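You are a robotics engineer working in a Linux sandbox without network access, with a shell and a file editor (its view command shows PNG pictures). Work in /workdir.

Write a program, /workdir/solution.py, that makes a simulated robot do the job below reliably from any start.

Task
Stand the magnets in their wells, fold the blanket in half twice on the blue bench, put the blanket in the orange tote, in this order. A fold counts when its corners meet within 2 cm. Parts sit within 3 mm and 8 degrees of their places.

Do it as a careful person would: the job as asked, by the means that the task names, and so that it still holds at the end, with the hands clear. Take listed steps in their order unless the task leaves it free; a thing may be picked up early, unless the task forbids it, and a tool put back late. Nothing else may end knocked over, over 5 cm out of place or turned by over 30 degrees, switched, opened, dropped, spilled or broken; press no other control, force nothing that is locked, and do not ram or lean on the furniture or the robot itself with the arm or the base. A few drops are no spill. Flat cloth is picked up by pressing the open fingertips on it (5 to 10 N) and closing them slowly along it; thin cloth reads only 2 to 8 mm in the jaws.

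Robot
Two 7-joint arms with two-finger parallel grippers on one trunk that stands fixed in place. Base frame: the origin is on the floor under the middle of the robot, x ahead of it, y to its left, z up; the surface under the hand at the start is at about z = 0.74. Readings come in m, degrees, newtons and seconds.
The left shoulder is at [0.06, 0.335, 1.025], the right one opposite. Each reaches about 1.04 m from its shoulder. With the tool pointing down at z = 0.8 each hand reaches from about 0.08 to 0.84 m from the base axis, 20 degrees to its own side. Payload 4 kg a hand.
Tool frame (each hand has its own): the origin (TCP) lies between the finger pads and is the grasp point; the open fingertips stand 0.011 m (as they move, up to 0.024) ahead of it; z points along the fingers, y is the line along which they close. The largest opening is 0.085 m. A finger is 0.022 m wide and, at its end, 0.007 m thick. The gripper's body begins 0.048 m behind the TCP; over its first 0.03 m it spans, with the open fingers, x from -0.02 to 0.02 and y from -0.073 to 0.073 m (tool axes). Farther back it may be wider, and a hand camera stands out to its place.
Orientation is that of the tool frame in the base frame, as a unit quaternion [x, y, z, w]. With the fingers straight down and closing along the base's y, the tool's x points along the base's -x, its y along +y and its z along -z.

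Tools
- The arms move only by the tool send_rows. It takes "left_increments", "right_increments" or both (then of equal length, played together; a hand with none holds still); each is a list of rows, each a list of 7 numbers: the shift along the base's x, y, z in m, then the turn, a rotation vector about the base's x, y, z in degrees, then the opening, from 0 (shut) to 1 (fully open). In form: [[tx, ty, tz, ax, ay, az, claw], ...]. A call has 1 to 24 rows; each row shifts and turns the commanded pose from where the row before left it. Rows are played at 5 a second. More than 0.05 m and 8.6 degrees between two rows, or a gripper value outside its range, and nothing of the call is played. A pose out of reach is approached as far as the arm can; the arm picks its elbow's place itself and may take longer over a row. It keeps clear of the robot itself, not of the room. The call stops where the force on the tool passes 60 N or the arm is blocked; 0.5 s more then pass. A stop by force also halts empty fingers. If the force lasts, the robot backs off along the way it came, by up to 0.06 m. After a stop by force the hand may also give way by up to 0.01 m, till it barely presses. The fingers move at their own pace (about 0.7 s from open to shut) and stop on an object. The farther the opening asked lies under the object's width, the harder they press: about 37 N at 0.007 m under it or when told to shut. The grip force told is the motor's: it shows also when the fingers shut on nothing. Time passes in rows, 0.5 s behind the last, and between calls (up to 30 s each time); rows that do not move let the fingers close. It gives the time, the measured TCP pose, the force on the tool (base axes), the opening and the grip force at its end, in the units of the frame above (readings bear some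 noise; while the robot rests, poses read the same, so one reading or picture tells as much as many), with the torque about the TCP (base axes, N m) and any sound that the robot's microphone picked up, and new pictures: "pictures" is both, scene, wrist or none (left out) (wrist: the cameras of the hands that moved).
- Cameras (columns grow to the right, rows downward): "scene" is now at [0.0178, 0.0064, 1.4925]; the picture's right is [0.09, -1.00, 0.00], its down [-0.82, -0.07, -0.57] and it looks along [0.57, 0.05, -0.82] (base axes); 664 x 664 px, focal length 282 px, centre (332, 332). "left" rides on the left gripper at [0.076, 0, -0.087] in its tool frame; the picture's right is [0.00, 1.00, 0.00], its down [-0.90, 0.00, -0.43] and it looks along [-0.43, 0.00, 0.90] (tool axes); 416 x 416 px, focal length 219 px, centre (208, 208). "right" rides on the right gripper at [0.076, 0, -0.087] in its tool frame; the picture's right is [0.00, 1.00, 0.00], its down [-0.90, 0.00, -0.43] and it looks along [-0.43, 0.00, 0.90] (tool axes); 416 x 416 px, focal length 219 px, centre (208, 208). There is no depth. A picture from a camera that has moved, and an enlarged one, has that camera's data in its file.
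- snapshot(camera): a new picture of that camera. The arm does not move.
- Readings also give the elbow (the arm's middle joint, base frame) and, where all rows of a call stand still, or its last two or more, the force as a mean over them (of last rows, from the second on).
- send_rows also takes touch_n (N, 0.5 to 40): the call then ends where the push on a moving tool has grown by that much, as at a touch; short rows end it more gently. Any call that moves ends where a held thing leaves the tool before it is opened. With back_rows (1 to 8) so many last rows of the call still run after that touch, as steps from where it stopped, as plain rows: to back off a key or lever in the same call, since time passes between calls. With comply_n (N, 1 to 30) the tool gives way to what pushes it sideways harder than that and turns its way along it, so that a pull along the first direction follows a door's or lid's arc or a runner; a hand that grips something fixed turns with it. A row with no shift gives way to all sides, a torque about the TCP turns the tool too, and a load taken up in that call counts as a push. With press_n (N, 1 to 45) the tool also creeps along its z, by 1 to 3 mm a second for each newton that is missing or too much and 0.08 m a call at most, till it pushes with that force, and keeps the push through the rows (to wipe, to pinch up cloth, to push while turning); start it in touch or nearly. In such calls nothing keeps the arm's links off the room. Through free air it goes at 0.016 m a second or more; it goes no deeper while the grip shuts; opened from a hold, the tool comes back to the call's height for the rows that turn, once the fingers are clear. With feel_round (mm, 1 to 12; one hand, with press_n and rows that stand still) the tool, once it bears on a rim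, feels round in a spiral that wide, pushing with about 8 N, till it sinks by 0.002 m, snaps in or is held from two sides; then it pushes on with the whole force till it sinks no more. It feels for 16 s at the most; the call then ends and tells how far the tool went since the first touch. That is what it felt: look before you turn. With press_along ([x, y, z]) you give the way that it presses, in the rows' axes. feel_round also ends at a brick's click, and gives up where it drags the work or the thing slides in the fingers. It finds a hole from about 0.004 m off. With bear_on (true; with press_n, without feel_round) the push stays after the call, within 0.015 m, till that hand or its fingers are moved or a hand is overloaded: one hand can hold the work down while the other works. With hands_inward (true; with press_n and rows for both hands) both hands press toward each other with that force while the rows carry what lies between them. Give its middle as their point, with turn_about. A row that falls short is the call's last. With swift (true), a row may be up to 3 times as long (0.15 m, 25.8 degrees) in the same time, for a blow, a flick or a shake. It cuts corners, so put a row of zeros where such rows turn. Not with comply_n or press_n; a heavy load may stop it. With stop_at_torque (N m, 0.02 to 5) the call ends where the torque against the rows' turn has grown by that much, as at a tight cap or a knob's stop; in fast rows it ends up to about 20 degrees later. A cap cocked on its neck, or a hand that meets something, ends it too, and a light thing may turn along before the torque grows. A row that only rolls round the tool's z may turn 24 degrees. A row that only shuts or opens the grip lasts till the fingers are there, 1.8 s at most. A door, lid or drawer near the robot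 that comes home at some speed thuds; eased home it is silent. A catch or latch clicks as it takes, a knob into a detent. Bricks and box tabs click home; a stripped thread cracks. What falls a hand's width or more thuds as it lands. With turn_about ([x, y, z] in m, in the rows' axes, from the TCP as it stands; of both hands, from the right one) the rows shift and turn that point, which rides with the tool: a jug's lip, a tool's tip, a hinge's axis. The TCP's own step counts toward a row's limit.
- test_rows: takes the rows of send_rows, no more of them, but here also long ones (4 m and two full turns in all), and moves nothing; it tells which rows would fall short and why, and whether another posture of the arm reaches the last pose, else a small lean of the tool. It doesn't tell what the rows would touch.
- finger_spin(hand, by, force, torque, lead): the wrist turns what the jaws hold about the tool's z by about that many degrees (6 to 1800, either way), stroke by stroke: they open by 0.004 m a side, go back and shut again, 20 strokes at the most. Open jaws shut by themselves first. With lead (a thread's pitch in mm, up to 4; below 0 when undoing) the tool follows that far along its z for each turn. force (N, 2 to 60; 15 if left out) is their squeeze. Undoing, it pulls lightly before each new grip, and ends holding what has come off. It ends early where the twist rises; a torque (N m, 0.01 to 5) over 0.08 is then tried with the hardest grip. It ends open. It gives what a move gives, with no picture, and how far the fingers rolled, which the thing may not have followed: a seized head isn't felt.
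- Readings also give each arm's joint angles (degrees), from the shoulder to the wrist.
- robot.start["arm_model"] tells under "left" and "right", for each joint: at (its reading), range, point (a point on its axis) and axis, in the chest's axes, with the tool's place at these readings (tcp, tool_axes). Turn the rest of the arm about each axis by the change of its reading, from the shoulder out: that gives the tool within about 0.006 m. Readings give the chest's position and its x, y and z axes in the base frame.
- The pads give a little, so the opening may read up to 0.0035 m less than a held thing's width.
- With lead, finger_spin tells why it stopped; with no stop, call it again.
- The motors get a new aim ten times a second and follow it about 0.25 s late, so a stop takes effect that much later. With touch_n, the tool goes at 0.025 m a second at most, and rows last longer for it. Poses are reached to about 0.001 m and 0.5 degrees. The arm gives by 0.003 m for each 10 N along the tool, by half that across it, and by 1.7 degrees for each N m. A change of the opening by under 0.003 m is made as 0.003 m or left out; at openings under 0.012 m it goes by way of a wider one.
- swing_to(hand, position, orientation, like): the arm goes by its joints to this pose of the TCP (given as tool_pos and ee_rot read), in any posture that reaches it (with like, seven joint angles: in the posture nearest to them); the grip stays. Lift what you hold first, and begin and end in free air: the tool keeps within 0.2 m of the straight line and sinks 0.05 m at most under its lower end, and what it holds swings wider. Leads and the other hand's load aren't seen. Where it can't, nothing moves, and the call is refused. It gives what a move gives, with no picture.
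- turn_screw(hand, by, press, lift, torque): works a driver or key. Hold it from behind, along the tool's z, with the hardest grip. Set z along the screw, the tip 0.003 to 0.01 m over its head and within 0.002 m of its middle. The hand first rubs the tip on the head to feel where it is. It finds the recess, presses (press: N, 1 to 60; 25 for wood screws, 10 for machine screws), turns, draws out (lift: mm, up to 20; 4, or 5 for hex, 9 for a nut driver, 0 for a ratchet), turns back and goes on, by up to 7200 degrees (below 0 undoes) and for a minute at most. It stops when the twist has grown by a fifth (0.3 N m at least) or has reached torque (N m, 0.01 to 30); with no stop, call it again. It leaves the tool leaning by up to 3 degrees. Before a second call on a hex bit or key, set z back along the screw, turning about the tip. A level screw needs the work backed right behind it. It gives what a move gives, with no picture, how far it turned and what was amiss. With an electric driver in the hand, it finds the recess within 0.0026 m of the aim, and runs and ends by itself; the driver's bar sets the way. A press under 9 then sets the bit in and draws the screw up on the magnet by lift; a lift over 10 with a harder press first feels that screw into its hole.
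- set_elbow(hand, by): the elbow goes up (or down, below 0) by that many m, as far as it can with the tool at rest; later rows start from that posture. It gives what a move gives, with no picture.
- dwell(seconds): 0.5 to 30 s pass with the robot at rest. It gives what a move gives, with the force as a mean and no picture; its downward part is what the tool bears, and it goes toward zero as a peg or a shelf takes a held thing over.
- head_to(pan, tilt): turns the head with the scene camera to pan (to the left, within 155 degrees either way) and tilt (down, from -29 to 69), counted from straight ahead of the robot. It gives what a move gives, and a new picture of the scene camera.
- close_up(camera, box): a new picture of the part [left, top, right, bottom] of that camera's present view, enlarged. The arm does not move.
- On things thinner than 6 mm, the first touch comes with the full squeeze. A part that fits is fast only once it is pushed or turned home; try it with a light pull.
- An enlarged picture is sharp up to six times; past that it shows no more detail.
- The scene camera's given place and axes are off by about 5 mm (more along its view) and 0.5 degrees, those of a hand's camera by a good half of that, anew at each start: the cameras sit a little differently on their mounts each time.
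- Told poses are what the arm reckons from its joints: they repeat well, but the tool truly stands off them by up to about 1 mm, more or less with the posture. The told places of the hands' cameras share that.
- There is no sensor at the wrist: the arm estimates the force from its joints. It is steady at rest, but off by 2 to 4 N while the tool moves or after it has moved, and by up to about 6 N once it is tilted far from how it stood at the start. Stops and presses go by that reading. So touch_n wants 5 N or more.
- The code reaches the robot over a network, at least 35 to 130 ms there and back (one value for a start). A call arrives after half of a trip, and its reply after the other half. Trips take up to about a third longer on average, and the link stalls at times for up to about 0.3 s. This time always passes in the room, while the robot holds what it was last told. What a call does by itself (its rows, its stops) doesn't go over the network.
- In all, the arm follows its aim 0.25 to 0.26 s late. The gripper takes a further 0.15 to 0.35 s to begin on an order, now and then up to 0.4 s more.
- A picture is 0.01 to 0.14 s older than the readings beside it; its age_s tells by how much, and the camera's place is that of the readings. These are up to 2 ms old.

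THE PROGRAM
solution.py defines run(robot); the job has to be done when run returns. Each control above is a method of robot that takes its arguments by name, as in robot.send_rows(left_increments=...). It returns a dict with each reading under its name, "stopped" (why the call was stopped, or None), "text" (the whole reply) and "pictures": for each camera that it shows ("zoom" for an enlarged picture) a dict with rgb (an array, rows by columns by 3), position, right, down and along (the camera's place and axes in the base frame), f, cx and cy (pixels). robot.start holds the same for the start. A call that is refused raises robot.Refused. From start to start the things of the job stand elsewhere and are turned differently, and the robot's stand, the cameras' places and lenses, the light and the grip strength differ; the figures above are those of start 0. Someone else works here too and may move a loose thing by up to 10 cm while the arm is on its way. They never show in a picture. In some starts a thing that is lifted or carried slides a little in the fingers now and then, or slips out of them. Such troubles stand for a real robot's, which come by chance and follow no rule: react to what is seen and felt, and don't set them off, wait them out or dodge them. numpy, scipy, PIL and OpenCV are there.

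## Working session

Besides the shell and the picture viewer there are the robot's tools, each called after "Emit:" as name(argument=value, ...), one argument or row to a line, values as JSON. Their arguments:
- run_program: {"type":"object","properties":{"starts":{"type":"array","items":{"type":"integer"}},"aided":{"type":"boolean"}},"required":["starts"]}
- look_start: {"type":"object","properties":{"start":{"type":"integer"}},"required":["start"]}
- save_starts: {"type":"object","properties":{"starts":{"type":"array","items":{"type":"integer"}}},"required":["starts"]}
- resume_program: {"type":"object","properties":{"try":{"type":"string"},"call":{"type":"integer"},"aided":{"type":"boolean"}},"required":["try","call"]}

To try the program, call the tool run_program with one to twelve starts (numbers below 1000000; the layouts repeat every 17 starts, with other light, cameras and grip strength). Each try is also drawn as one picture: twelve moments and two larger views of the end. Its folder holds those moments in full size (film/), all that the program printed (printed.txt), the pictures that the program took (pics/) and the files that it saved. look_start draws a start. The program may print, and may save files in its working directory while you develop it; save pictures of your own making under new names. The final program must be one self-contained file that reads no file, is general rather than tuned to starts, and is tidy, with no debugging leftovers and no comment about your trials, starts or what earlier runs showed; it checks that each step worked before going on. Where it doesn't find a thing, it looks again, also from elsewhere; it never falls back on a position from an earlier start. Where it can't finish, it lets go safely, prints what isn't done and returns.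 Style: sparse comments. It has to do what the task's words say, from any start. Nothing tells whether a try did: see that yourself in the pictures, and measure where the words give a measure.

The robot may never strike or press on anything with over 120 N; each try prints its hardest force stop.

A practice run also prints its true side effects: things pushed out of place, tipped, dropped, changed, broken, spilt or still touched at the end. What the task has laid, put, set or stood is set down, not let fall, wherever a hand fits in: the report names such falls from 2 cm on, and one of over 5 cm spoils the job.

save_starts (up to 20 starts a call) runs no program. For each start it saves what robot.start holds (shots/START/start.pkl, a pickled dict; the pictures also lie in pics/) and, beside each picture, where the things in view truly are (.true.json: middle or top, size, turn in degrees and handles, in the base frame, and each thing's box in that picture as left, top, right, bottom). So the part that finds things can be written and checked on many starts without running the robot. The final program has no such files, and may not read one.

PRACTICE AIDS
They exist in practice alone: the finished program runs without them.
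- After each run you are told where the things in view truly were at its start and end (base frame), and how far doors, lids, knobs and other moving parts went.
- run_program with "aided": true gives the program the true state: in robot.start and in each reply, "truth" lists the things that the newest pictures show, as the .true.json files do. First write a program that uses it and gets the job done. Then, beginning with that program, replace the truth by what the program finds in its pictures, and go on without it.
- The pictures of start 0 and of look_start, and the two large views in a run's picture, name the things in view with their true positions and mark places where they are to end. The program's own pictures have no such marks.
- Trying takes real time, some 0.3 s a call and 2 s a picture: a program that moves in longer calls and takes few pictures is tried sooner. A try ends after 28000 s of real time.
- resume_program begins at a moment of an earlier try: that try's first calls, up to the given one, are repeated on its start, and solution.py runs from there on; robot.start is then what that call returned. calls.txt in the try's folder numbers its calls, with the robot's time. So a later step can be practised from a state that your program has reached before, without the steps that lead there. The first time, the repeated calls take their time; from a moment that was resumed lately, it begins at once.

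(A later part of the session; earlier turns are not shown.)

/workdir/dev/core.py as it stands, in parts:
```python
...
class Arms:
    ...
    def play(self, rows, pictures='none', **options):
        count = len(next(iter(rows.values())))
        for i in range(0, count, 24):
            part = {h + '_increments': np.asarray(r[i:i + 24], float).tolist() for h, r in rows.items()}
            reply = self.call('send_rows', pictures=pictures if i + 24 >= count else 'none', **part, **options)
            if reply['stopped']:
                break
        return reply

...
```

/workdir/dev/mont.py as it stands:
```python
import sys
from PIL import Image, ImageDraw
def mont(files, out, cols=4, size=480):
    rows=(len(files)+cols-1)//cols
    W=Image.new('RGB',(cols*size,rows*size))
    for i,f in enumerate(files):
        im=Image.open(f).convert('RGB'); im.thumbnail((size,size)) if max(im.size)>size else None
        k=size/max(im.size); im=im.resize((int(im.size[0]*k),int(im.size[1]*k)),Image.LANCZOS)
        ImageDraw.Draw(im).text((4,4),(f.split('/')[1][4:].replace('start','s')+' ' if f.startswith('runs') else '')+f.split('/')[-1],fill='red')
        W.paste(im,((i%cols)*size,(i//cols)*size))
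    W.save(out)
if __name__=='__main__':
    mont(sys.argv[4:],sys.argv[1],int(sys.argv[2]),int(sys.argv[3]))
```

```bash
cd /workdir && cat dev/room.py dev/magnets.py
```

```text
# ---------------------------------------------------------------- the tote and the bench

RIM, FLOOR = 0.032, 0.004


class Tote(Frame):
    """The tote's middle and long axis, as one view shows them."""

    def __init__(self, view, az):
        ring = next(iter(rings(view.orange())), None)
        if ring is None:
            raise Setback('the tote is not in view')
        rim = view.ground(ring, TOP + RIM)
        centre, size, turn = cv2.minAreaRect(rim[:, :2].astype(np.float32))
        self.width, self.length = sorted(size)
        if not 0.12 < self.width < self.length < 0.6:
            raise Setback('the tote is not in view')
        turn += 90 * (size[0] < size[1])
        super().__init__(np.r_[centre, TOP], az + wrap(2 * (turn - az)) / 2)
        hull = cv2.contourArea(cv2.convexHull(rim[:, :2].astype(np.float32)))
        self.whole = view.shows(rim, 3).all() and ring[:, 1].max() < 0.81 * len(view.rgb) and hull > 0.94 * self.width * self.length

    def outside(self, points):
        """How far points lie outside the rim."""
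        ahead, left = self.local(points)
        return np.maximum(abs(ahead) - self.length / 2, abs(left) - self.width / 2)

    def divider(self, wells):
        """Where along the tote the wall behind the row of wells stands, given where that is."""
        return 2 * wells - math.copysign(self.length / 2, wells)


def sight_tote(arms):
    """The tote as the scene camera shows it."""
    view = arms.look('scene')
    pan = float(heading(view.axes[2]))
    for turn in (35, -35, 70, -70, 0):
        try:
            return Tote(view, pan)
        except Setback:
            view = arms.look('scene', arms.call('head_to', pan=pan + turn, tilt=50))
    raise Setback('the tote was not found')


def survey_tote(arms, tote):
    """The tote and a view of it from above."""
    for margin in (0.07, 0.12, 0.18, 0.12):
        view = arms.overlook(tote.shifted(0, RIM).box(tote.length + margin, tote.width + margin))
        try:
            tote = Tote(view, tote.az)
        except Setback:
            arms.reach({})
            tote = sight_tote(arms)
            continue
        print('tote', tote.origin, tote.az, tote.length, tote.width, tote.whole)
        if tote.whole:
            return tote, view
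    raise Setback('got no clear view of the tote')


class Bench:
    """A map of the blue bench: its near edge, the blanket's place, and the room round that."""
    CELL, RADIUS = 0.005, 0.9

    def __init__(self, views, centre, tote):
        self.tote = tote
        self.cells = cells = grid(at(centre, TOP), self.RADIUS, self.CELL)
        blue = ndimage.binary_opening(np.any([v.sample(v.pale_blue(), cells) > 0.5 for v in views], 0), iterations=2)
        if not blue.any():
            raise Setback('the bench is not in view')
        ring = rings(ndimage.binary_closing(blue, iterations=4))[0]
        hull = filled(cv2.convexHull(ring), blue)
        yellow = np.any([v.sample(v.yellow(), cells) > 0.5 for v in views], 0) & hull & ~blue
        heap = next(iter(rings(ndimage.binary_opening(yellow, iterations=2))), None)
        if heap is None:
            raise Setback('the blanket is not in view')
        heap = filled(heap, blue)
        self.heap = cells[heap].mean(0)
        free = (blue | ndimage.binary_dilation(heap, iterations=4)) & hull
        free = ~ndimage.binary_opening(~free, iterations=2, border_value=1) | (tote.outside(cells) < 0.03) & hull
        self.space = self.CELL * (ndimage.distance_transform_edt(free) - ndimage.distance_transform_edt(~free) - 2)
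        self.clutter = self.CELL * ndimage.distance_transform_edt(~ndimage.binary_opening(hull & ~free, iterations=3))
        self.front = self.near_edge(ring)
        self.ahead = self.front.ahead
        self.depth = self.front.local(cells[hull])[0].max()
        spots = cells[::3, ::3].reshape(-1, 3)
        self.spots = spots[(self.room(spots) > 0.012) & (norm(spots - self.heap) < 0.55)]
        self.middle = self.spots[self.room(self.spots).argmax()]

    def near_edge(self, ring):
        rim = self.cells[ring[:, 1], ring[:, 0]]
        corners = cv2.approxPolyDP(cv2.convexHull(ring), 3, True)[:, 0]
        corners = self.cells[corners[:, 1], corners[:, 0]]
        sides = [line(a, b) for a, b in zip(corners, np.roll(corners, 1, 0))]
        sides = [Frame(f.origin, f.az + 180 * (f.local(self.heap)[0] < 0)) for f in sides]
        f = max(sides, key=lambda f: (f.origin @ f.ahead > 0) * (abs(f.local(rim)[0]) < 0.015).sum())
        ahead, left = f.local(rim[abs(f.local(rim)[0]) < 0.02])
        slope, offset = np.polyfit(left, ahead, 1)
        return Frame(f(offset + 2 * self.CELL), wrap(f.az - math.degrees(slope)))

    def read(self, field, points):
        index = (points[..., :2] - self.cells[0, 0, :2]) / self.CELL
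        values = ndimage.map_coordinates(field, index.reshape(-1, 2).T, order=1, mode='nearest')
        return values.reshape(index.shape[:-1])

    def room(self, points):
        """How far points lie from anything that is not free bench."""
        return np.minimum(self.read(self.space, points), self.tote.outside(points))

    def crowding(self, points):
        """A cost for cloth that is drawn along close by the tote or other things."""
        return (np.maximum(0.07 - np.minimum(self.read(self.clutter, points), self.tote.outside(points)), 0).max(0) / 0.025) ** 2

    def headroom(self, centres, radii):
        """How far some balls keep from what stands on the bench and from the wall behind it."""
        outside = self.tote.outside(centres)
        floor = np.where(abs(outside) < 0.7 * radii + 0.004, RIM + 0.004, (outside < 0) * 0.008)
        wall = self.depth - 0.05 - self.front.local(centres)[0]
        floor = np.where(self.read(self.clutter, centres) < radii + 0.01, np.where(wall < 0.22, 0.3, 0.13), floor)
        return (np.minimum(centres[..., 2] - TOP - floor, wall) - radii).min(-1)

    def edge(self, margin):
        """Frames along the near edge that have free bench to both sides."""
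        along = self.front.local(self.heap)[1] + np.arange(-0.5, 0.5, 0.01)[:, None]
        room = np.min([self.room(self.front(a, along + s * margin)) for a in (0.04, 0.14, 0.24) for s in (-1, 0, 1)], 0)
        along = along[room >= min(room.max(), 0.004)]
        return Frame(self.front(0, along), np.full(len(along), self.front.az))


def line(left, right):
    return Frame((left + right) / 2, heading(left - right) - 90)


def survey_bench(arms, tote):
    """Maps the bench from the head and both hands; the head turns for more views if need be."""
    reply = arms.reach({}, pictures='both')
    views = [arms.look(camera, reply) for camera in ('scene', *HANDS)]
    for turn in (35, -35, 0):
        with contextlib.suppress(Setback):
            bench = Bench(views, arms.focus, tote)
            arms.focus = bench.middle
            return bench
        views.append(arms.look('scene', arms.call('head_to', pan=float(heading(tote.origin)) + turn, tilt=50)))
    raise Setback('the blanket was not found on the blue bench')


# ---------------------------------------------------------------- the magnets

KNOB, KNOB_LEVEL, WELL, WELL_DEPTH, WELL_LEVEL = 0.011, 0.029, 0.017, 0.01, 0.011
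CARRY = 0.047


def knobs(view, level=KNOB_LEVEL):
    return [p for p in view.patches(view.deep_blue(), TOP + level) if 0.65 * KNOB < p.radius < 1.6 * KNOB]


def wells(view):
    red = view.r - (view.g + view.b) / 2
    floors = (view.r > 1.2 * view.g) & (red > 15) & (red > 0.45 * ndimage.maximum_filter(red, 7))
    return [p for p in view.patches(floors, TOP + WELL_LEVEL) if 0.75 * WELL < p.radius < 1.2 * WELL and p.roundness > 0.75]


def apart(a, b):
    return norm((a - b)[..., :2])


def nearest(patches, point):
    best = min(patches, key=lambda p: apart(p.middle, point), default=None)
    if best is None or apart(best.middle, point) > 0.02:
        raise Setback('a magnet or a well is not where it was seen')
    return best


def lying_way(knob):
    """The way from the stem to the knob of a magnet that lies on its side."""
    spread = knob.points - knob.middle
    along, across = np.linalg.svd(spread, full_matrices=False)[2][:2]
    return along * np.sign((spread @ along) @ (spread @ across) ** 2)


def gripping(point, az, tilt, foot):
    """The pose in which the fingertips hold the knob of a magnet that stands at a point."""
    q = pose(at(point, TOP + foot + KNOB_LEVEL), az, tilt)
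    return moved(q, 0.011 * axes(q)[2])


def peering(point, az, tilt):
    """A pose from which the hand's camera looks steeply down on a point, past the fingers."""
    q = pose(at(point, TOP + 0.075), az, np.minimum(tilt, 30))
    x, _, z = axes(q)
    slant = np.radians(np.clip(0, q[..., 4:5] - 20, q[..., 4:5] + 8))
    return moved(q, at(0.111 * z - 0.076 * x, 0) - 0.15 * np.tan(slant) * way(q[..., 3]))


class Magnets:
    def __init__(self, arms, tote):
        self.arms, self.tote = arms, tote
        self.seats = []

    def loose(self, view):
        """The magnets in view that have not been stood in a well."""
        return [p.middle for p in knobs(view) if self.tote.outside(p.middle) < 0.25
                and all(apart(p.middle, self.tote(*seat)) > 0.01 for seat in self.seats)]

    def survey(self):
        """The loose magnets and the empty wells."""
        self.tote, view = survey_tote(self.arms, self.tote)
        seen = [p.middle for p in knobs(view, FLOOR + KNOB_LEVEL)]
        self.seats = [seat for seat in self.seats if any(apart(p, self.tote(*seat)) < 0.006 for p in seen)]
        print('survey', len(self.seats), np.array(self.loose(view)).ravel(), len(wells(view)))
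        return self.loose(view), [p.middle for p in wells(view) if self.tote.outside(p.middle) < -WELL]

    def search(self):
        """Looks for loose magnets all round the tote."""
        for ahead, left in ((0.2, 0), (-0.25, 0), (0, -0.25), (0, 0.3), (0.25, -0.2), (0.25, 0.3)):
            view = self.arms.overlook(Frame(self.tote(ahead, left), self.tote.az).box(0.3, 0.3))
            loose = [p for p in self.loose(view) if self.tote.outside(p) > 0]
            if loose:
                return loose
        return []

    def foot(self, magnet):
        return FLOOR * (self.tote.outside(magnet) < 0)

    def effort(self, hand, q):
        idle = OTHER[hand]
        return (strain(hand, q) + straightness(hand, q) + (wrap(q[..., 3] - outward(hand, q)) / 250) ** 2
                + 5 * (clearance({hand: q, idle: self.arms.rest_pose(idle)}) < 0.08))

    def plan(self, magnet, well, others):
        """The hand, its tilt, and its headings at the magnet and at the well."""
        tote, tilts = self.tote, np.arange(-25, 41, 5)
        picks = gripping(magnet, (tote.az + np.arange(0, 360, 15))[:, None], tilts, 0)
        drops = gripping(well, (tote.az + np.arange(0, 360, 90))[:, None], tilts, FLOOR)
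        x, y, z = (a[..., None, :] for a in axes(picks))
        edges = np.array(list(itertools.product((-0.011, 0, 0.011), (-0.028, -0.018, 0.018, 0.028), (0, 0.02))))
        fingers = picks[..., None, :3] + edges[:, :1] * x + edges[:, 1:2] * y - edges[:, 2:] * z
        divider = abs(tote.local(fingers)[0] - tote.divider(tote.local(well)[0])) + np.maximum(tote.outside(fingers), 0)
        room = np.min([abs(tote.outside(fingers)), divider, *(apart(fingers, p) - KNOB for p in others)], 0).min(-1)
        plans = []
        for h in HANDS:
            pick_cost, drop_cost = (self.effort(h, q) + strain(h, peering(p, q[..., 3], tilts))
                                    for q, p in ((picks, magnet), (drops, well)))
            pick_cost += (np.maximum(0.012 - room, 0) / 0.008) ** 2
            drop_cost[1::2] += 0.15
            cost = pick_cost.min(0) + drop_cost.min(0) + (tilts / 45) ** 2
            i = cost.argmin()
            plans.append((cost[i], h, tilts[i], picks[pick_cost[:, i].argmin(), i, 3], drops[drop_cost[:, i].argmin(), i, 3]))
        print('plan', min(plans))
        return min(plans)[1:]

    def calibrate(self, hand):
        for spot in (self.tote(0.1, 0.25), self.tote(0.05), self.tote(0, 0.2), self.tote(0.3, 0.2)):
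            if hand not in self.arms.shift:
                self.arms.view_at(hand, easiest(hand, at(spot, TOP + 0.1) - 0.03 * way(outward(hand, spot)), tilts=(0, 70))[0])

    def carry(self, hand, *points, **options):
        self.arms.go(hand, *points, **options)
        if not self.arms.holds(hand):
            raise Setback('the magnet slipped out')

    def grasp(self, hand, q):
        """Comes down round the knob and grips it."""
        arms = self.arms
        arms.go(hand, moved(q, 0.045 * UP), moved(q, 0.028 * UP))
        arms.go(hand, q, step=0.005, ease=False, touch_n=8)
        if arms.tip(hand)[2] > q[2] + 0.011:
            raise Setback('something is in the way of the fingers')
        arms.grip([hand], 0)
        print('miss', q[:3] - arms.tip(hand), arms.gap(hand))
        if not KNOB < arms.gap(hand) < 2.4 * KNOB:
            raise Setback('missed the magnet')

    def lower(self, hand, q):
        """Comes down toward a pose until the magnet bears on something; gives the height that is left."""
        self.carry(hand, moved(q, -0.008 * UP), step=0.0025, ease=False, touch_n=7)
        return self.arms.tip(hand)[2] - q[2]

    def bring(self, hand, q, up=0.02):
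        """Carries the magnet over the tote's rim, and down to just above a pose."""
        here = self.arms.pose(hand)
        z = max(here[2], q[2] + CARRY - FLOOR)
        self.carry(hand, moved(here, (z - here[2]) * UP), moved(q, (z - q[2]) * UP), step=0.035)
        self.carry(hand, moved(q, up * UP), step=0.005, ease=False, touch_n=8)

    def set_upright(self, hand, view, magnet):
        """Lays a tipped magnet out on the tote's floor, where there is room to turn it onto its base."""
        arms, foot = self.arms, self.foot(magnet)
        knob = nearest(knobs(view, foot + KNOB), magnet)
        axis = lying_way(knob)
        flips, tilts = np.array([0, 180])[:, None, None], np.arange(0, 31, 10)[:, None]
        ways = self.tote.az + np.arange(0, 360, 15)
        spots = self.tote(0, 0, FLOOR) + 0.06 * way(ways)
        start = pose(at(knob.middle + 0.004 * axis, TOP + foot + 0.004), heading(axis) + flips, tilts)
        start[..., 2] += KNOB * np.sin(np.radians(tilts))
        rest = pose(spots, ways + flips, tilts)
        rest[..., 2] = start[..., 2] - foot + FLOOR
        under, over = pose(spots + 0.006 * UP, ways, -25), pose(spots + 0.03 * UP, ways, 55)
        cost = sum(self.effort(hand, q) for q in (start, rest, under, over)) + (tilts / 30) ** 2
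        i, j, k = np.unravel_index(cost.argmin(), cost.shape)
        print('upright', cost.min(), knob.middle, axis, start[i, j, 0], rest[i, j, k])
        arms.claw[hand] = 0.04 / STROKE
        self.grasp(hand, start[i, j, 0])
        self.bring(hand, rest[i, j, k], 0.008)
        self.lower(hand, rest[i, j, k])
        arms.grip([hand], 0.04)
        arms.rise(hand, z=TOP + 0.06)
        knob = nearest(knobs(arms.view_from(hand, peering(spots[k], ways[k], 0), rest=2), FLOOR + KNOB), spots[k])
        axis = lying_way(knob)
        self.grasp(hand, pose(at(knob.middle + 0.002 * axis, under[k, 2]), heading(axis), -25))
        self.bring(hand, over[k], 0.014)
        self.lower(hand, over[k])
        arms.grip([hand], 0.045)

    def insert(self, hand, q):
        """Lowers the held magnet into a well, trying round the aim if it lands on the rim."""
        self.bring(hand, q, WELL_DEPTH + 0.005)
        for offset in (np.zeros(3), *0.0017 * way(q[3] + np.array([0, 180, 60, 240, 120, 300]))):
            if offset.any():
                self.carry(hand, moved(self.arms.pose(hand), 0.004 * UP), moved(q, offset + (WELL_DEPTH + 0.005) * UP))
            height = self.lower(hand, moved(q, offset))
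            print('height', height, q[:3] - self.arms.tip(hand))
            if height < 0.7 * WELL_DEPTH:
                return
        raise Setback('the magnet did not go into its well')

    def move(self, magnet, well, others):
        """Looks closely at the well and at the magnet, and brings the one into the other."""
        arms, foot = self.arms, self.foot(magnet)
        hand, tilt, pick_az, drop_az = self.plan(magnet, well, others)
        self.calibrate(hand)
        arms.reach({hand: moved(peering(well, drop_az, tilt), 0.04 * UP)})
        arms.claw[hand] = (0.031 if foot else 0.036) / STROKE
        grip = None
        try:
            if well is not magnet:
                well = nearest(wells(arms.view_from(hand, peering(well, drop_az, tilt), rest=2)), well).middle
            view = arms.view_from(hand, peering(magnet, pick_az, tilt), rest=2)
            knob = nearest(knobs(view, foot + KNOB_LEVEL), magnet)
            print('knob', knob.middle, knob.radius, knob.roundness, 'well', well)
            if knob.roundness < 0.84:
                return self.set_upright(hand, view, knob.middle)
            q = gripping(knob.middle, pick_az, tilt, foot)
            self.grasp(hand, q)
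            grip = arms.pose(hand)
            ahead = (q - grip)[:3] @ way(pick_az)
            if well is magnet:
                grip = pose(self.tote(0, 0, grip[2] - TOP), pick_az, tilt)
                raise Setback('a magnet covers the last well')
            self.insert(hand, gripping(well - ahead * way(drop_az), drop_az, tilt, FLOOR + grip[2] - q[2]))
            self.seats.append(self.tote.local(well))
        except Setback as setback:
            print('setback', setback)
            if arms.holds(hand):
                grip = pose(self.tote(0, 0, 0.03), *arms.pose(hand)[3:]) if grip is None else grip
                self.bring(hand, grip, 0.012)
                self.lower(hand, moved(grip, -0.015 * UP))
        finally:
            arms.grip([hand], max(0.031, arms.gap(hand)))
            arms.rise(hand, z=TOP + 0.08)

    def stand(self):
        """Stands magnets in the wells until all are full."""
        for _ in range(20):
            loose, empty = self.survey()
            empty = empty or [p for p in loose if self.tote.outside(p) < 0]
            if self.seats and not empty:
                return
            loose = loose or self.search()
            if not loose or not empty:
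                break
            magnet = min(loose, key=self.tote.outside)
            others = [p for p in loose if p is not magnet] + [self.tote(*seat) for seat in self.seats]
            with contextlib.suppress(Setback):
                self.move(magnet, max(empty, key=lambda p: apart(p, magnet)), others)
        raise Setback('not every well has its magnet')

    def check(self):
        count = len(self.seats)
        self.survey()
        if len(self.seats) < count:
            raise Setback('a magnet has left its well')

    def bed(self):
        """Where along the tote the middle of its large compartment lies."""
        wells = np.mean(self.seats, 0)[0]
        return (self.tote.divider(wells) - math.copysign(self.tote.length / 2, wells)) / 2
```

```bash
cd /workdir && for s in 51 52 54; do echo "== $s"; grep -E '^##' runs/068_start$s/log.txt | grep -vE 'TRUE|follow|lifted|pinch \[|shift|rough \[|short|spreading' | cut -c4-130 | sed -E 's/array\(//g; s/np.float64//g; s/([0-9]\.[0-9]{3})[0-9]+/\1/g; s/  +/ /g' | tr '\n' ';' | cut -c1-4200; echo; done
```

```text
== 51
tote [ 0.621 -0.112 0.74 ] -0.197 0.345 0.229 True;found 0.0 (0.328, 0.177);tail (0.158, -0.058) -23.636 True 0.941 [36.696 40. 0. ];stretch 0.493;flap [([ 0.113, -0.034]), True, 0.324), ([ 0.113, -0.034]), True, 0.324), ([ 0.115, -0.036]), True, 0.324), (;stretch 0.345;STAGE rough 111.4;found 0.0 (0.433, 0.334);size [-184.932 12.856] [ 14.947 -23.698] [ 1.246 6.400 6.674 15.344] [51.730 38.094 9.488 73.335] [0.304,;tail (0.013, 0.031) -19.814 True 0.001 [25.518 30. 0. ];stretch 0.497;flap [([ 0.154, -0.079]), True, 0.346), ([0.076, 0.073]), True, 0.271), ([ 0.3 , -0.262]), False, 0.501), (a;stretch 0.368;STAGE rough 200.5;found 0.0 (0.248, 0.518);hem 0.355 0.07 0.7 0.078 -267.588 [0.607 0.051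 0.74 ];STAGE spread 237.2;found 0.027 (0.466, 0.332);hem 0.475 0.07 0.58 0.342 -74.986 [0.648 0.317 0.74 ];tail (0.019, 0.012) 14.221 False 0.000 [44.554 30. 0. ];stretch 0.446;tail (0.178, 0.040) 26.903 False 0.035 [-17.763 35. 0. ];tail (0.177, 0.054) 24.323 False 0.117 [-20.343 35. 0. ];stretch 0.415;tail (0.074, 0.032) 0.903 False 0.033 [31.236 40. 0. ];stretch 0.410;tail (0.032, 0.057) -26.871 True 0.024 [-56.537 15. 0. ];stretch 0.544;flap [([ 0.125, -0.098]), True, 0.398), ([0.073, 0.093]), True, 0.275), ([ 0.251, -0.244]), True, 0.509), (ar;stretch 0.411;STAGE rough 456.1;found 0.0 (0.256, 0.568);hem 0.355 0.046 0.63 0.034 85.259 [0.603 0.047 0.74 ];STAGE spread 491.6;found 0.036 (0.349, 0.474);size [-29.743 0.274] [ -8.074 -58.963] [2.115 2.514 2.198 1.851] [ 9.332 6.487 12.485 2.796] [0.046, 0.61;hem 0.475 0.011 1.2 0.038 86.481 [0.670 0.097 0.74 ];hem 0.355 0.034 1.46 0.012 -182.942 [0.910 0.243 0.74 ];hem 0.355 -0.015 0.61 0.283 -99.806 [0.681 0.422 0.74 ];Traceback (most recent call last):;

== 52
tote [ 0.524 -0.264 0.74 ] 0.112 0.348 0.230 True;found 0.0 (0.337, 0.182);tail (0.149, -0.057) 21.925 True 0.030 [52.288 40. 0. ];tail (0.156, -0.061) 22.162 True 0.034 [37.525 40. 0. ];stretch 0.513;flap [([ 0.109, -0.017]), True, 0.321), ([ 0.109, -0.017]), True, 0.321), ([ 0.293, -0.202]), False, 0.45), (;stretch 0.349;STAGE rough 128.7;found 0.0 (0.279, 0.464);tail (0.081, 0.040) -9.888 True 0.0 [-39.525 10. 0. ];stretch 0.455;tail (0.089, -0.123) 6.523 False 0.027 [36.886 30. 0. ];stretch 0.512;flap [([ 0.102, -0.069]), True, 0.367), ([ 0.102, -0.069]), True, 0.367), ([ 0.102, -0.068]), True, 0.367), (;stretch 0.398;STAGE rough 254.1;found 0.0 (0.283, 0.496);tail (0.058, 0.073) -1.368 True 0.0 [-31.005 10. 0. ];stretch 0.562;flap [([ 0.105, -0.076]), True, 0.394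), ([ 0.105, -0.076]), True, 0.394), ([ 0.107, -0.077]), True, 0.395), (;stretch 0.457;SETBACK the blanket slipped out 334.8;tail (0.075, 0.092) 5.369 True 0.0 [-24.267 10. 0. ];stretch 0.527;flap [([ 0.117, -0.036]), True, 0.338), ([ 0.117, -0.036]), True, 0.338), ([ 0.119, -0.037]), True, 0.338), (;stretch 0.407;STAGE rough 414.4;found 0.0 (0.475, 0.343);size [-7.608 -7.995] [-65.354 -33.246] [1.015 1.514 1.824 7.577] [6.856 6.036 8.343 5.275 ] [0.353, 0.442];hem 0.355 0.028 1.87 0.079 88.160 [ 0.486 -0.094 0.74 ];hem 0.475 0.008 0.1 0.024 -178.710 [0.645 0.133 0.74 ];hem 0.355 0.061 1.33 0.028 -90.876 [0.492 0.368 0.74 ];STAGE spread 456.6;found 0.0 (0.327, 0.477);size [-12.295 -6.832] [-39.124 -36.204] [1.467 1.448 3.200 4.029] [ 5.046 4.652 5.291 11.514] [0.064, 0.10;hem 0.355 0.043 0.27 0.041 -89.449 [0.501 0.379 0.74 ];hem 0.475 0.008 0.19 0.031 0.368 [0.347 0.145 0.74 ];hem 0.355 0.044 0.2 0.037 89.169 [ 0.504 -0.090 0.74 ];hem 0.475 0.001 0.37 0.015 -179.818 [0.658 0.144 0.74 ];STAGE spread 501.4;found 0.0 (0.324, 0.474);size [-6.595 -5.330] [-41.616 -38.650] [2.164 0.798 1.742 1.877] [0.819 0.941 8.701 6.462 ] [0.122, 0.466] [;hem 0.355 0.049 0.32 0.043 -16.833 [0.384 0.248 0.74 ];hem 0.475 0.012 0.67 0.032 72.269 [0.560 0.032 0.74 ];hem 0.355 0.039 0.88 0.039 -197.402 [0.828 0.112 0.74 ];hem 0.475 0.009 0.39 0.028 -106.451 [0.651 0.329 0.74 ];Traceback (most recent call last):;

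== 54
tote [ 0.619 -0.165 0.74 ] -0.074 0.343 0.228 True;found 0.0 (0.335, 0.154);tail (0.199, -0.053) 25.238 True 8.089 [70.412 40. 0. ];tail (0.060, -0.046) 11.860 True 0.012 [57.033 30. 0. ];stretch 0.489;flap [([ 0.109, -0.021]), True, 0.314), ([ 0.109, -0.021]), True, 0.314), ([ 0.252, -0.171]), False, 0.408), ;stretch 0.346;STAGE rough 133.6;found 0.0 (0.420, 0.351);size [ 185.656 1047.305] [1844.144 -8.167] [ 2.029 3.369 10.256 10.862] [ 0. 11.319 0. 14.752 ] [0.086;tail (0.036, 0.028) -11.288 True 0.025 [63.884 20. 0. ];stretch 0.480;tail (0.080, 0.016) 16.023 False 0.0 [-28.803 10. 0. ];stretch 0.430;tail (0.097, -0.022) -15.132 True 0.026 [60.040 35. 0. ];stretch 0.480;tail (-0.019, 0.059) -26.710 True 0.0 [-71.537 10. 0. ];stretch 0.568;flap [([ 0.132, -0.048]), True, 0.36), ([ 0.132, -0.048]), True, 0.36), ([ 0.281, -0.229]), False, 0.505), (a;stretch 0.410;STAGE rough 325.7;found 0.0 (0.265, 0.577);hem 0.355 0.061 0.81 0.168 83.563 [0.589 0.011 0.74 ];tail (0.127, 0.054) -35.477 True 0.012 [39.695 35. 0. ];stretch 0.436;tail (0.097, 0.062) -32.200 True 0.0 [-62.027 15. 0. ];stretch 0.447;tail (0.085, -0.059) -4.070 True 0.043 [56.102 35. 0. ];stretch 0.534;flap [([ 0.107, -0.045]), True, 0.353), ([ 0.107, -0.045]), True, 0.353), ([ 0.254, -0.258]), False, 0.517), ;stretch 0.397;STAGE rough 494.7;found 0.0 (0.476, 0.342);hem 0.355 0.054 0.61 0.194 85.141 [0.601 0.020 0.74 ];Traceback (most recent call last):;
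```

```bash
cd /workdir && cat dev/pics.py; for s in 51 52 54; do python3 dev/pics.py 068_start$s 'inspect<find'; done > /tmp/l.txt; cat /tmp/l.txt | tr '\n' ' '; python3 dev/mont.py v/a.png 6 330 $(cat /tmp/l.txt)
```

```text
"""usage: pics.py RUN pattern -> picture files taken by calls whose log line matches"""
import re,sys,glob
def pics(d,pat):
    files=sorted(glob.glob(d+'/pics/*.png')); nums=sorted({int(f.split('/')[-1][:3]) for f in files})[1:]
    out=[];k=0
    for l in open(d+'/log.txt'):
        m=re.match(r'\[(\d+)\] (\w+) (\S+) t=\S+ real=\d+ ([a-z+]+)',l)
        if m:
            if re.search(pat,l): out+=[f for f in files if int(f.split('/')[-1][:3])==nums[k]]
            k+=1
    return out
if __name__=='__main__':
    for d in sorted(glob.glob('runs/%s_start*'%sys.argv[1]),key=lambda d:int(d.split('start')[1])): print(*pics(d,sys.argv[2]))Traceback (most recent call last):
    fh = fp.fileno()
         ^^^^^^^^^
AttributeError: '_idat' object has no attribute 'fileno'

During handling of the above exception, another exception occurred:

Traceback (most recent call last):
  File "/workdir/dev/mont.py", line 13, in <module>
    mont(sys.argv[4:],sys.argv[1],int(sys.argv[2]),int(sys.argv[3]))
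    ~~~~^^^^^^^^^^^^^^^^^^^^^^^^^^^^^^^^^^^^^^^^^^^^^^^^^^^^^^^^^^^^
  File "/workdir/dev/mont.py", line 11, in mont
    W.save(out)
    ~~~~~~^^^^^
ValueError: cannot write empty image
```

View /workdir/v/a.png

```bash
cd /workdir && python3 dev/pics.py 068 'inspect<find' > /tmp/l.txt; for s in 51 52 54; do grep start$s /tmp/l.txt; done | tr ' ' '\n' | grep -v scene > /tmp/m.txt; wc -l /tmp/m.txt; python3 dev/mont.py v/a.png 6 330 $(cat /tmp/m.txt)
```

```text
30 /tmp/m.txt
```

View /workdir/v/a.png

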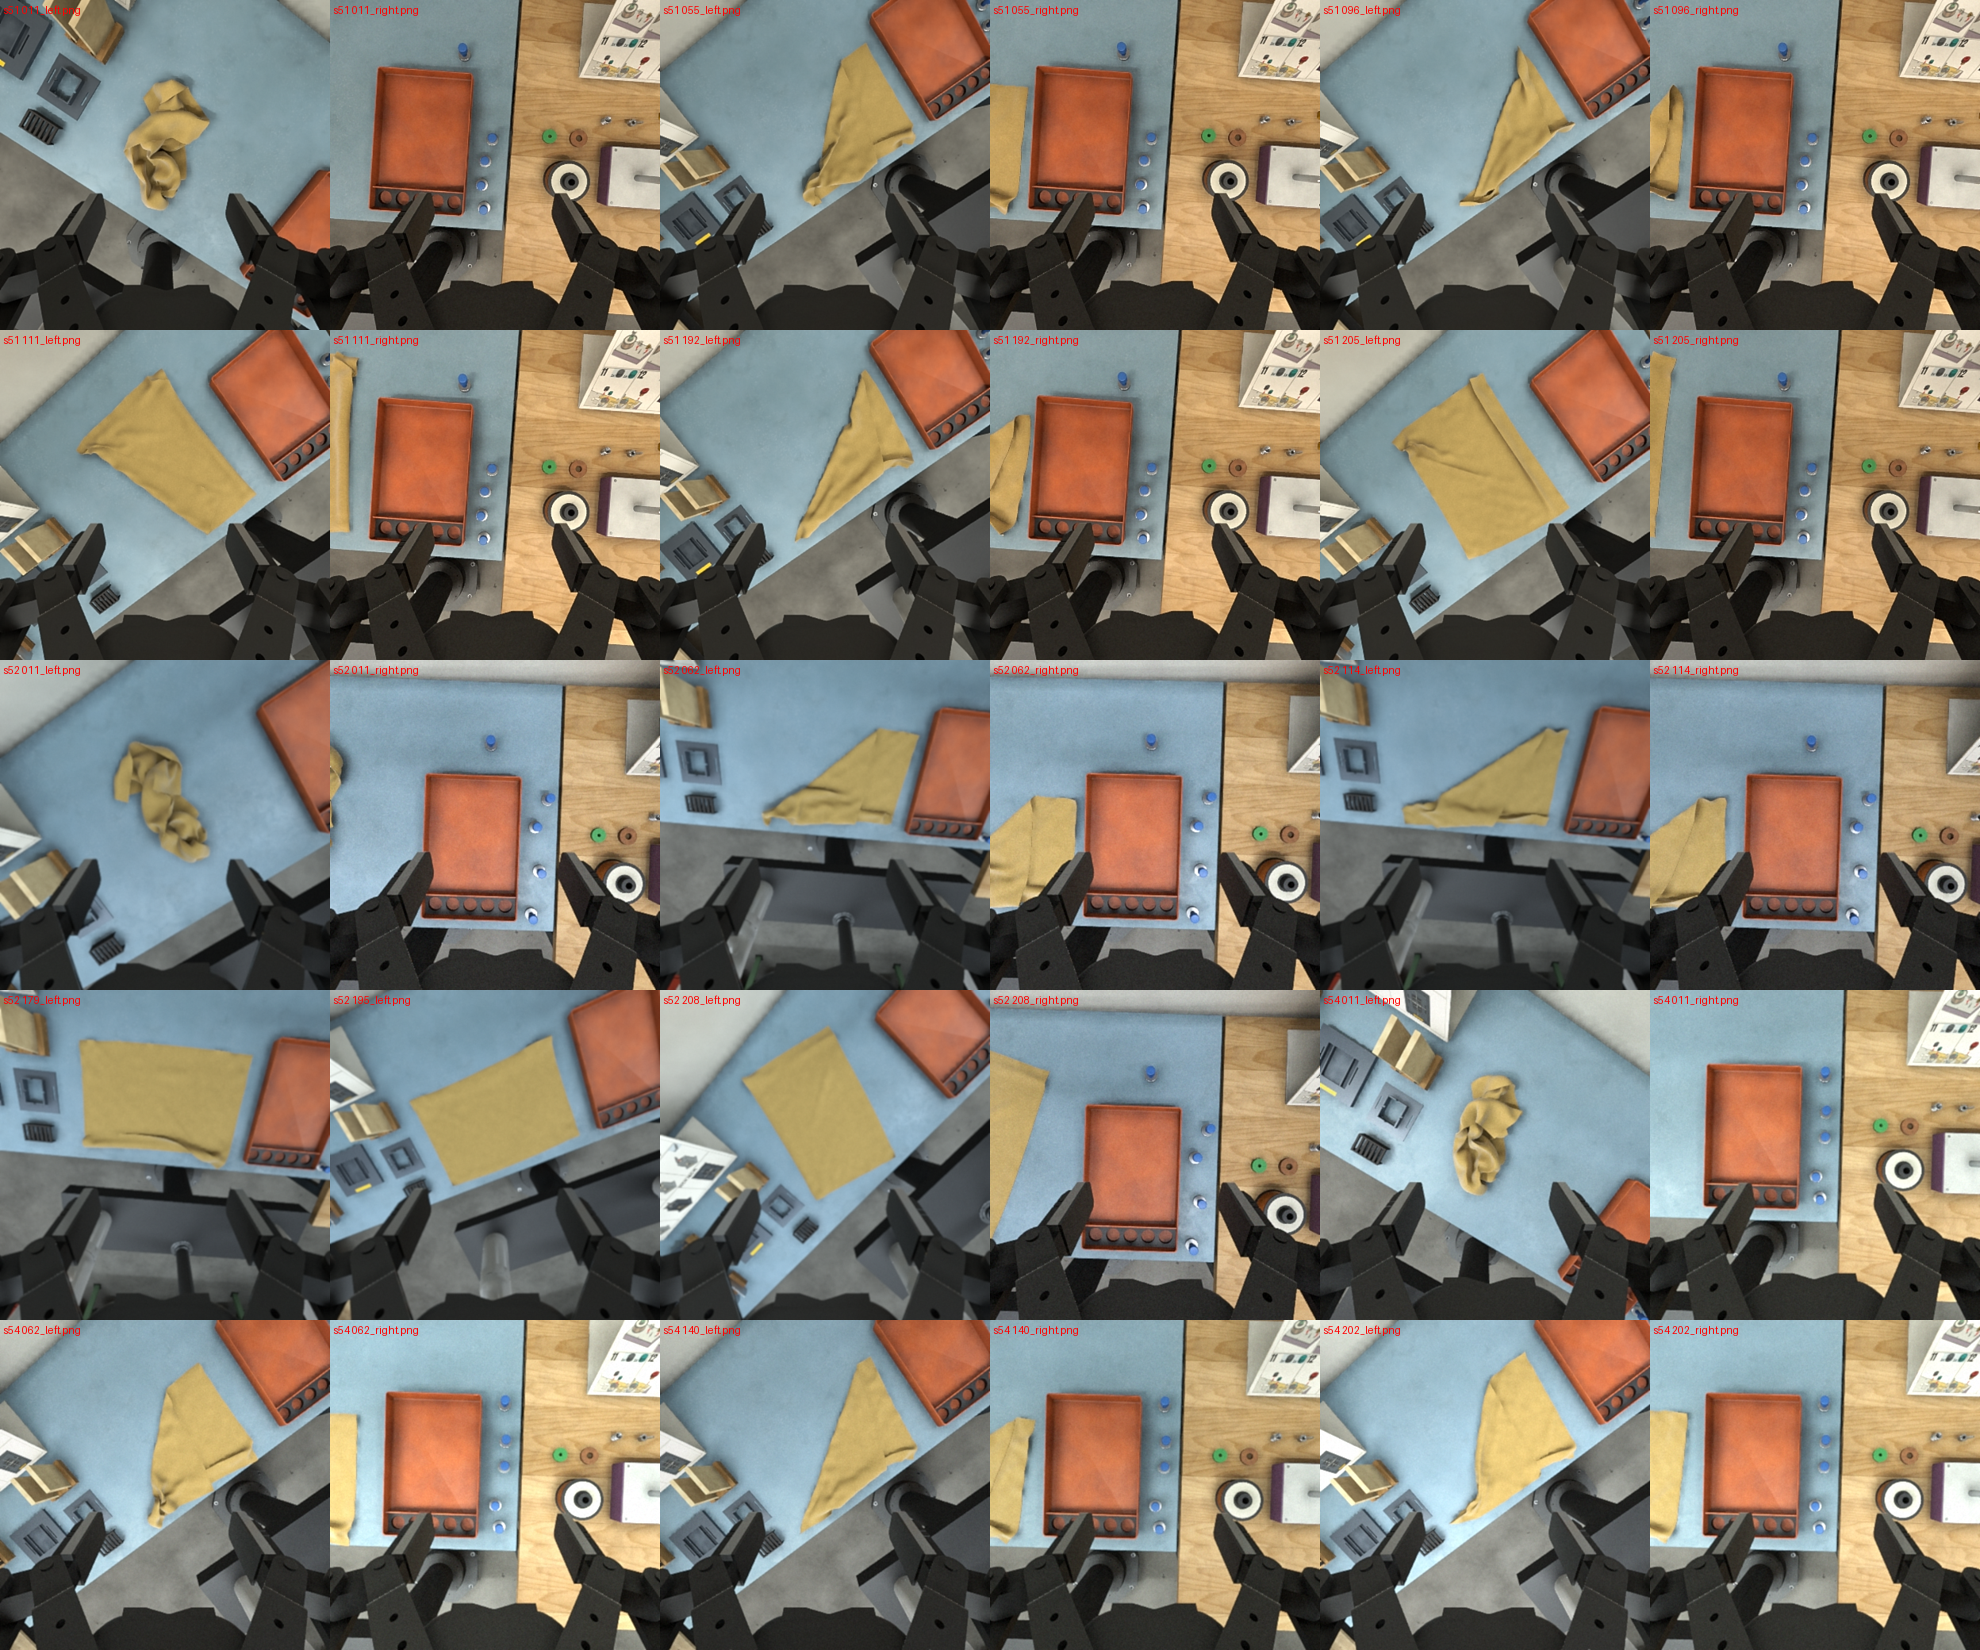

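```bash
cd /workdir && awk '/holds_diagonal/{f=1} f' runs/068_start51/log.txt | sed -n '1,200p' | grep -E '^\[|^     c|^## (stretch|lifted|STAGE)' | sed -E 's/F\[[^]]*\]//g; s/q\[[^]]*\]//g; s/real=[0-9]+//; s/send_rows //; s/  +/ /g' | awk '/STAGE rough/{n++} n<1' | cut -c1-200 | tail -42
```

```text
[23] carry<holds_diagonal<lay_roughly<unfold t=63.2 | l [0.6309 0.4027 0.96 ] gap 0.0029 g10.7 | r [0.6338 0.0865 0.9607] gap 0.0023 g7.7 
 c [[0.6, 0.416, 0.953], [0.608, 0.359, 0.769], [0.606, 0.071, 0.962], [0.549, 0.264, 0.741]] open 0.25 top 1.008
[24] stretch<holds_diagonal<lay_roughly<unfold t=68.1 | l [0.6308 0.4925 0.959 ] gap 0.0032 g11.2 | r [ 0.6335 -0.001 0.9621] gap 0.0023 g8.4 
 c [[0.599, 0.505, 0.951], [0.626, 0.358, 0.801], [0.606, -0.016, 0.961], [0.631, 0.204, 0.741]] open 0.16 top 1.007
## stretch 0.4935506195690875
[25] follow<take_flap<lay_roughly<unfold t=71.9 | l [0.3512 0.4831 1.0614] gap 0.0029 g10.7 | r [0.3549 0.0029 1.0592] gap 0.0023 g8.6 
 c [[0.319, 0.496, 1.063], [0.323, 0.369, 0.889], [0.328, -0.012, 1.064], [0.335, 0.198, 0.826]] open 0.17 top 1.108
[26] follow<take_flap<lay_roughly<unfold t=77.3 | l [0.7019 0.4821 0.8289] gap 0.0029 g10.7 | r [0.7051 0.0084 0.829 ] gap 0.0023 g8.2 
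 c [[0.671, 0.494, 0.818], [0.569, 0.368, 0.753], [0.678, -0.007, 0.831], [0.519, 0.199, 0.741]] open 0.36 top 0.877
[27] grip<take_flap<lay_roughly<unfold t=80.0 | r [0.7046 0.0081 0.8297] gap 0.0852 g0.0 
 c [[0.671, 0.494, 0.819], [0.558, 0.385, 0.753], [0.741, 0.041, 0.741], [0.525, 0.209, 0.741]] open 0.37 top 0.878
[28] rise<peek<take_flap<lay_roughly<unfold t=80.7 | r [0.7044 0.008 0.8402] gap 0.0852 g0.0 
[29] view_from<peek<take_flap<lay_roughly<unfold t=83.6 right | r [0.5066 0.1738 1.0295] gap 0.0852 g0.0 
[30] gather<pinch<take_flap<lay_roughly<unfold t=86.2 | r [0.568 0.2254 0.7469] gap 0.0439 g0.0 
[31] gather<pinch<take_flap<lay_roughly<unfold t=87.6 | r [0.5691 0.2264 0.7433] gap 0.0439 g1.4 
 c [[0.671, 0.494, 0.819], [0.558, 0.385, 0.753], [0.741, 0.041, 0.741], [0.525, 0.21, 0.741]] open 0.37 top 0.878
[32] gather<pinch<take_flap<lay_roughly<unfold t=90.8 | r [0.5697 0.2282 0.7456] gap 0.0108 g1.2 
 c [[0.671, 0.494, 0.819], [0.556, 0.389, 0.753], [0.737, 0.046, 0.741], [0.54, 0.212, 0.746]] open 0.35 top 0.878
[33] lift<pinch<take_flap<lay_roughly<unfold t=93.4 | r [0.568 0.2252 0.764 ] gap 0.0029 g7.5 
 c [[0.671, 0.494, 0.819], [0.552, 0.391, 0.753], [0.736, 0.046, 0.741], [0.543, 0.21, 0.741]] open 0.35 top 0.878
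## lifted [(0.0029, 7.5)]
[34] carry<holds_edge<lay_roughly<unfold t=96.6 | l [0.6177 0.4016 1.1407] gap 0.0029 g10.3 | r [0.6196 0.1572 1.1406] gap 0.0029 g7.0 
 c [[0.595, 0.417, 1.12], [0.581, 0.254, 1.018], [0.605, 0.103, 0.838], [0.604, 0.16, 1.108]] open 0.16 top 1.188
[35] stretch<holds_edge<lay_roughly<unfold t=99.8 | l [0.6183 0.4517 1.1401] gap 0.0029 g10.5 | r [0.6184 0.1057 1.1399] gap 0.0029 g6.8 
 c [[0.592, 0.455, 1.135], [0.587, 0.242, 1.063], [0.614, 0.119, 0.832], [0.597, 0.103, 1.108]] open 0.12 top 1.187
## stretch 0.3459619258738166
[36] follow<lay_by_edge<lay_roughly<unfold t=103.3 | l [0.8658 0.4292 1.0798] gap 0.0029 g10.9 | r [0.87 0.0922 1.0803] gap 0.0023 g5.2 
 c [[0.846, 0.423, 1.053], [0.85, 0.224, 0.995], [0.892, 0.115, 0.77], [0.874, 0.103, 1.042]] open 0.13 top 1.125
[37] follow<lay_by_edge<lay_roughly<unfold t=108.1 | l [0.4853 0.4248 0.775 ] gap 0.0029 g10.8 | r [0.4883 0.0904 0.7747] gap 0.0023 g5.2 
 c [[0.467, 0.428, 0.775], [0.438, 0.227, 0.741], [0.752, 0.039, 0.744], [0.457, 0.084, 0.757]] open 0.45 top 0.82
[38] grip<let_go<lay_down<lay_by_edge<lay_roughly t=109.7 | l [0.4857 0.4252 0.7753] gap 0.0584 g0.0 | r [0.4876 0.0901 0.7745] gap 0.058 g0.0 
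 c [[0.431, 0.425, 0.752], [0.437, 0.228, 0.741], [0.751, 0.038, 0.744], [0.418, 0.079, 0.741]] open 0.51 top 0.788
[39] rise<let_go<lay_down<lay_by_edge<lay_roughly t=111.4 | l [0.4858 0.4252 0.8407] gap 0.0584 g0.0 | r [0.488 0.0907 0.8404] gap 0.058 g0.1 
```

```bash
cd /workdir && for s in 53 56 58 60 63 65 66; do echo "== $s"; grep -E '^##' runs/068_start$s/log.txt | grep -E 'stretch|STAGE|SETB|found|size' | cut -c4-60 | sed -E 's/array\(//g; s/np.float64//g; s/([0-9]\.[0-9]{3})[0-9]+/\1/g; s/  +/ /g' | tr '\n' ';' | cut -c1-1300; echo; done;  for s in 53 56 58 60 63 65 66; do grep start$s /tmp/l.txt; done | tr ' ' '\n' | grep _left > /tmp/m.txt; wc -l /tmp/m.txt; python3 dev/mont.py v/a.png 7 270 $(cat /tmp/m.txt | head -42)
```

```text
== 53
found 0.0 (0.301, 0.166);stretch 0.554;stretch 0.407;STAGE rough 111.6;found 0.0 (0.328, 0.469);size [-26.381 -60.885] [-34.556 -42.189 ] [ 1.239 8.;STAGE spread 146.7;found 0.0 (0.353, 0.474);size [-4.482 -6.106 ] [-5.318 -5.895] [1.525 1.022 0;STAGE flat 150.5;size [-4.552 4.345] [-3.376 -2.888] [1.140 0.697 2;STAGE half 183.4;STAGE done 286.6;

== 56
found 0.0 (0.311, 0.165);stretch 0.570;stretch 0.410;STAGE rough 125.4;found 0.0 (0.472, 0.348);size [ -5.629 -49.348] [ -7.218 -41.047] [1.445 1.05;STAGE spread 167.0;found 0.0 (0.475, 0.354);size [ 4.322 -17.093] [-6.173 -3.919] [3.799 1.398;STAGE flat 171.6;size [ 1.837 -3.765] [-1.596 -1.347] [0.650 0.904 1.7;STAGE half 207.9;STAGE done 305.4;

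== 58
found 0.0 (0.152, 0.316);stretch 0.502;stretch 0.372;STAGE rough 113.0;found 0.0 (0.445, 0.306);size [-58.203 -56.072] [-67.821 -85.563] [ 0.877 13.;STAGE spread 148.6;found 0.033 (0.354, 0.470;size [-16.477 -9.176] [ -0.576 -25.149] [1.595 2.75;STAGE spread 184.9;found 0.0 (0.439, 0.356);size [-39.439 -35.918] [-12.009 0.012] [0.932 0.75;STAGE spread 218.0;found 0.002 (0.332, 0.470;size [-6.537 -7.885] [-39.303 -16.707] [0.874 1.382;STAGE spread 264.5;found 0.0 (0.356, 0.469);size [-6.759 -9.412] [-8.918 -0.705] [0.704 1.259 2;STAGE flat 268.5;size [-0.738 1.789] [-4.097 -3.030] [0.690 0.668 1;STAGE half 305.6;STAGE done 412.9;

== 60
found 0.0 (0.178, 0.316);stretch 0.439;stretch 0.467;stretch 0.504;stretch 0.373;STAGE rough 185.8;found 0.0 (0.458, 0.311);size [ 15.307 138.718] [ -32.093 -353.498] [ 1.367 1;STAGE spread 219.0;found 0.0 (0.475, 0.304);size [-3.745 -8.189] [-66.681 -53.226] [0.943 1.177 ;STAGE spread 256.1;found 0.0 (0.302, 0.475);size [ 9.456 -42.069] [-79.648 -50.845 ] [1.008 7.65;STAGE spread 291.5;found 0.0 (0.478, 0.304);size [-6.238 -4.282] [-59.638 -51.367] [1.501 1.046;STAGE spread 328.4;found 0.0 (0.476, 0.355);size [-2.516 0.389] [ 0.281 -1.481] [0.958 1.352 1;STAGE flat 332.4;size [-0.583 3.774 ] [-2.567 -3.389] [1.5 0.724 1;STAGE half 370.8;SETBACK could not pick up the folded blanket 502.3;found 0.0 (0.208, 0.270);

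== 63
found 0.0 (0.336, 0.159);stretch 0.435;stretch 0.563;stretch 0.404;STAGE rough 153.9;found 0.0 (0.315, 0.506);size [-204.243 -402.682] [ 12.961 -129.239] [ 1.010;STAGE spread 191.5;found 0.0 (0.354, 0.474);size [-12.887 -0.836] [ -1.849 -15.736] [1.311 1.70;STAGE flat 196.4;size [ 3.624 -9.847] [-3.275 -1.807] [0.938 0.91 1;STAGE half 232.4;STAGE done 341.6;

== 65
found 0.0 (0.310, 0.164);stretch 0.585;stretch 0.401;STAGE rough 113.3;found 0.0 (0.264, 0.583);STAGE spread 149.9;found 0.0 (0.354, 0.470);size [-53.205 4.267] [ 4.265 -56.773 ] [2.051 2.69;STAGE spread 185.6;found 0.0 (0.323, 0.480);size [-12.449 -6.998] [-34.765 -36.616] [1.198 0.75;STAGE spread 231.1;found 0.0 (0.327, 0.472);size [-23.697 0.770] [-32.106 -27.973] [2.700 1.79;STAGE spread 268.7;found 0.0 (0.472, 0.354);size [-7.453 -8.009] [-7.403 -1.204] [1.512 0.843 1;STAGE flat 272.5;SETBACK the arms would meet 272.5;found 0.0 (0.471, 0.355);size [-8.170 -7.045] [-7.431 -0.941] [1.272 0.833 1;STAGE flat 274.2;SETBACK the arms would meet 274.2;found 0.0 (0.472, 0.355);size [-7.329 -8.128] [-7.902 -0.421] [1.794 0.951 1;STAGE flat 275.9;SETBACK the arms would meet 275.9;found 0.0 (0.473, 0.355);size [-7.986 -7.633] [-7.550 -1.337 ] [1.374 0.912 1;STAGE flat 277.7;SETBACK the arms would meet 277.7;found 0.0 (0.472, 0.355);size [-7.888 -8.342] [-7.462 -1.301] [1.953 0.865 1;STAGE flat 279.4;SETBACK the arms would meet 279.4;found 0.0 (0.471, 0.355);size [-8.359 -7.044] [-7.642 -1.189] [1.216 0.775 1;STAGE flat 281.2;SETBACK the arms would meet 281.2;found 0.0 (0.472, 0.354);size [-7.963 -8.401] [-7.440 -1.289] [2.036 0.944 1;STAGE flat 282.9;SETBACK the arms would meet 282.9;fo

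== 66
found 0.0 (0.309, 0.188);stretch 0.522;stretch 0.368;STAGE rough 109.8;found 0.0 (0.434, 0.349);size [-74.054 -63.802] [-21.175 -6.482] [ 2.074 3.;STAGE spread 145.3;found 0.0 (0.476, 0.352);size [ 4.021 -22.417] [-5.140 -6.466 ] [4.480 1.927;STAGE flat 149.9;size [ 1.112 -3.817] [-1.565 -3.285] [0.671 1.331 1;STAGE half 180.2;SETBACK could not pick up the folded blanket 316.5;found 0.0 (0.190, 0.255);stretch 0.190;stretch 0.199;SETBACK the blanket is not in view 450.9;stretch 0.339;

39 /tmp/m.txt
```

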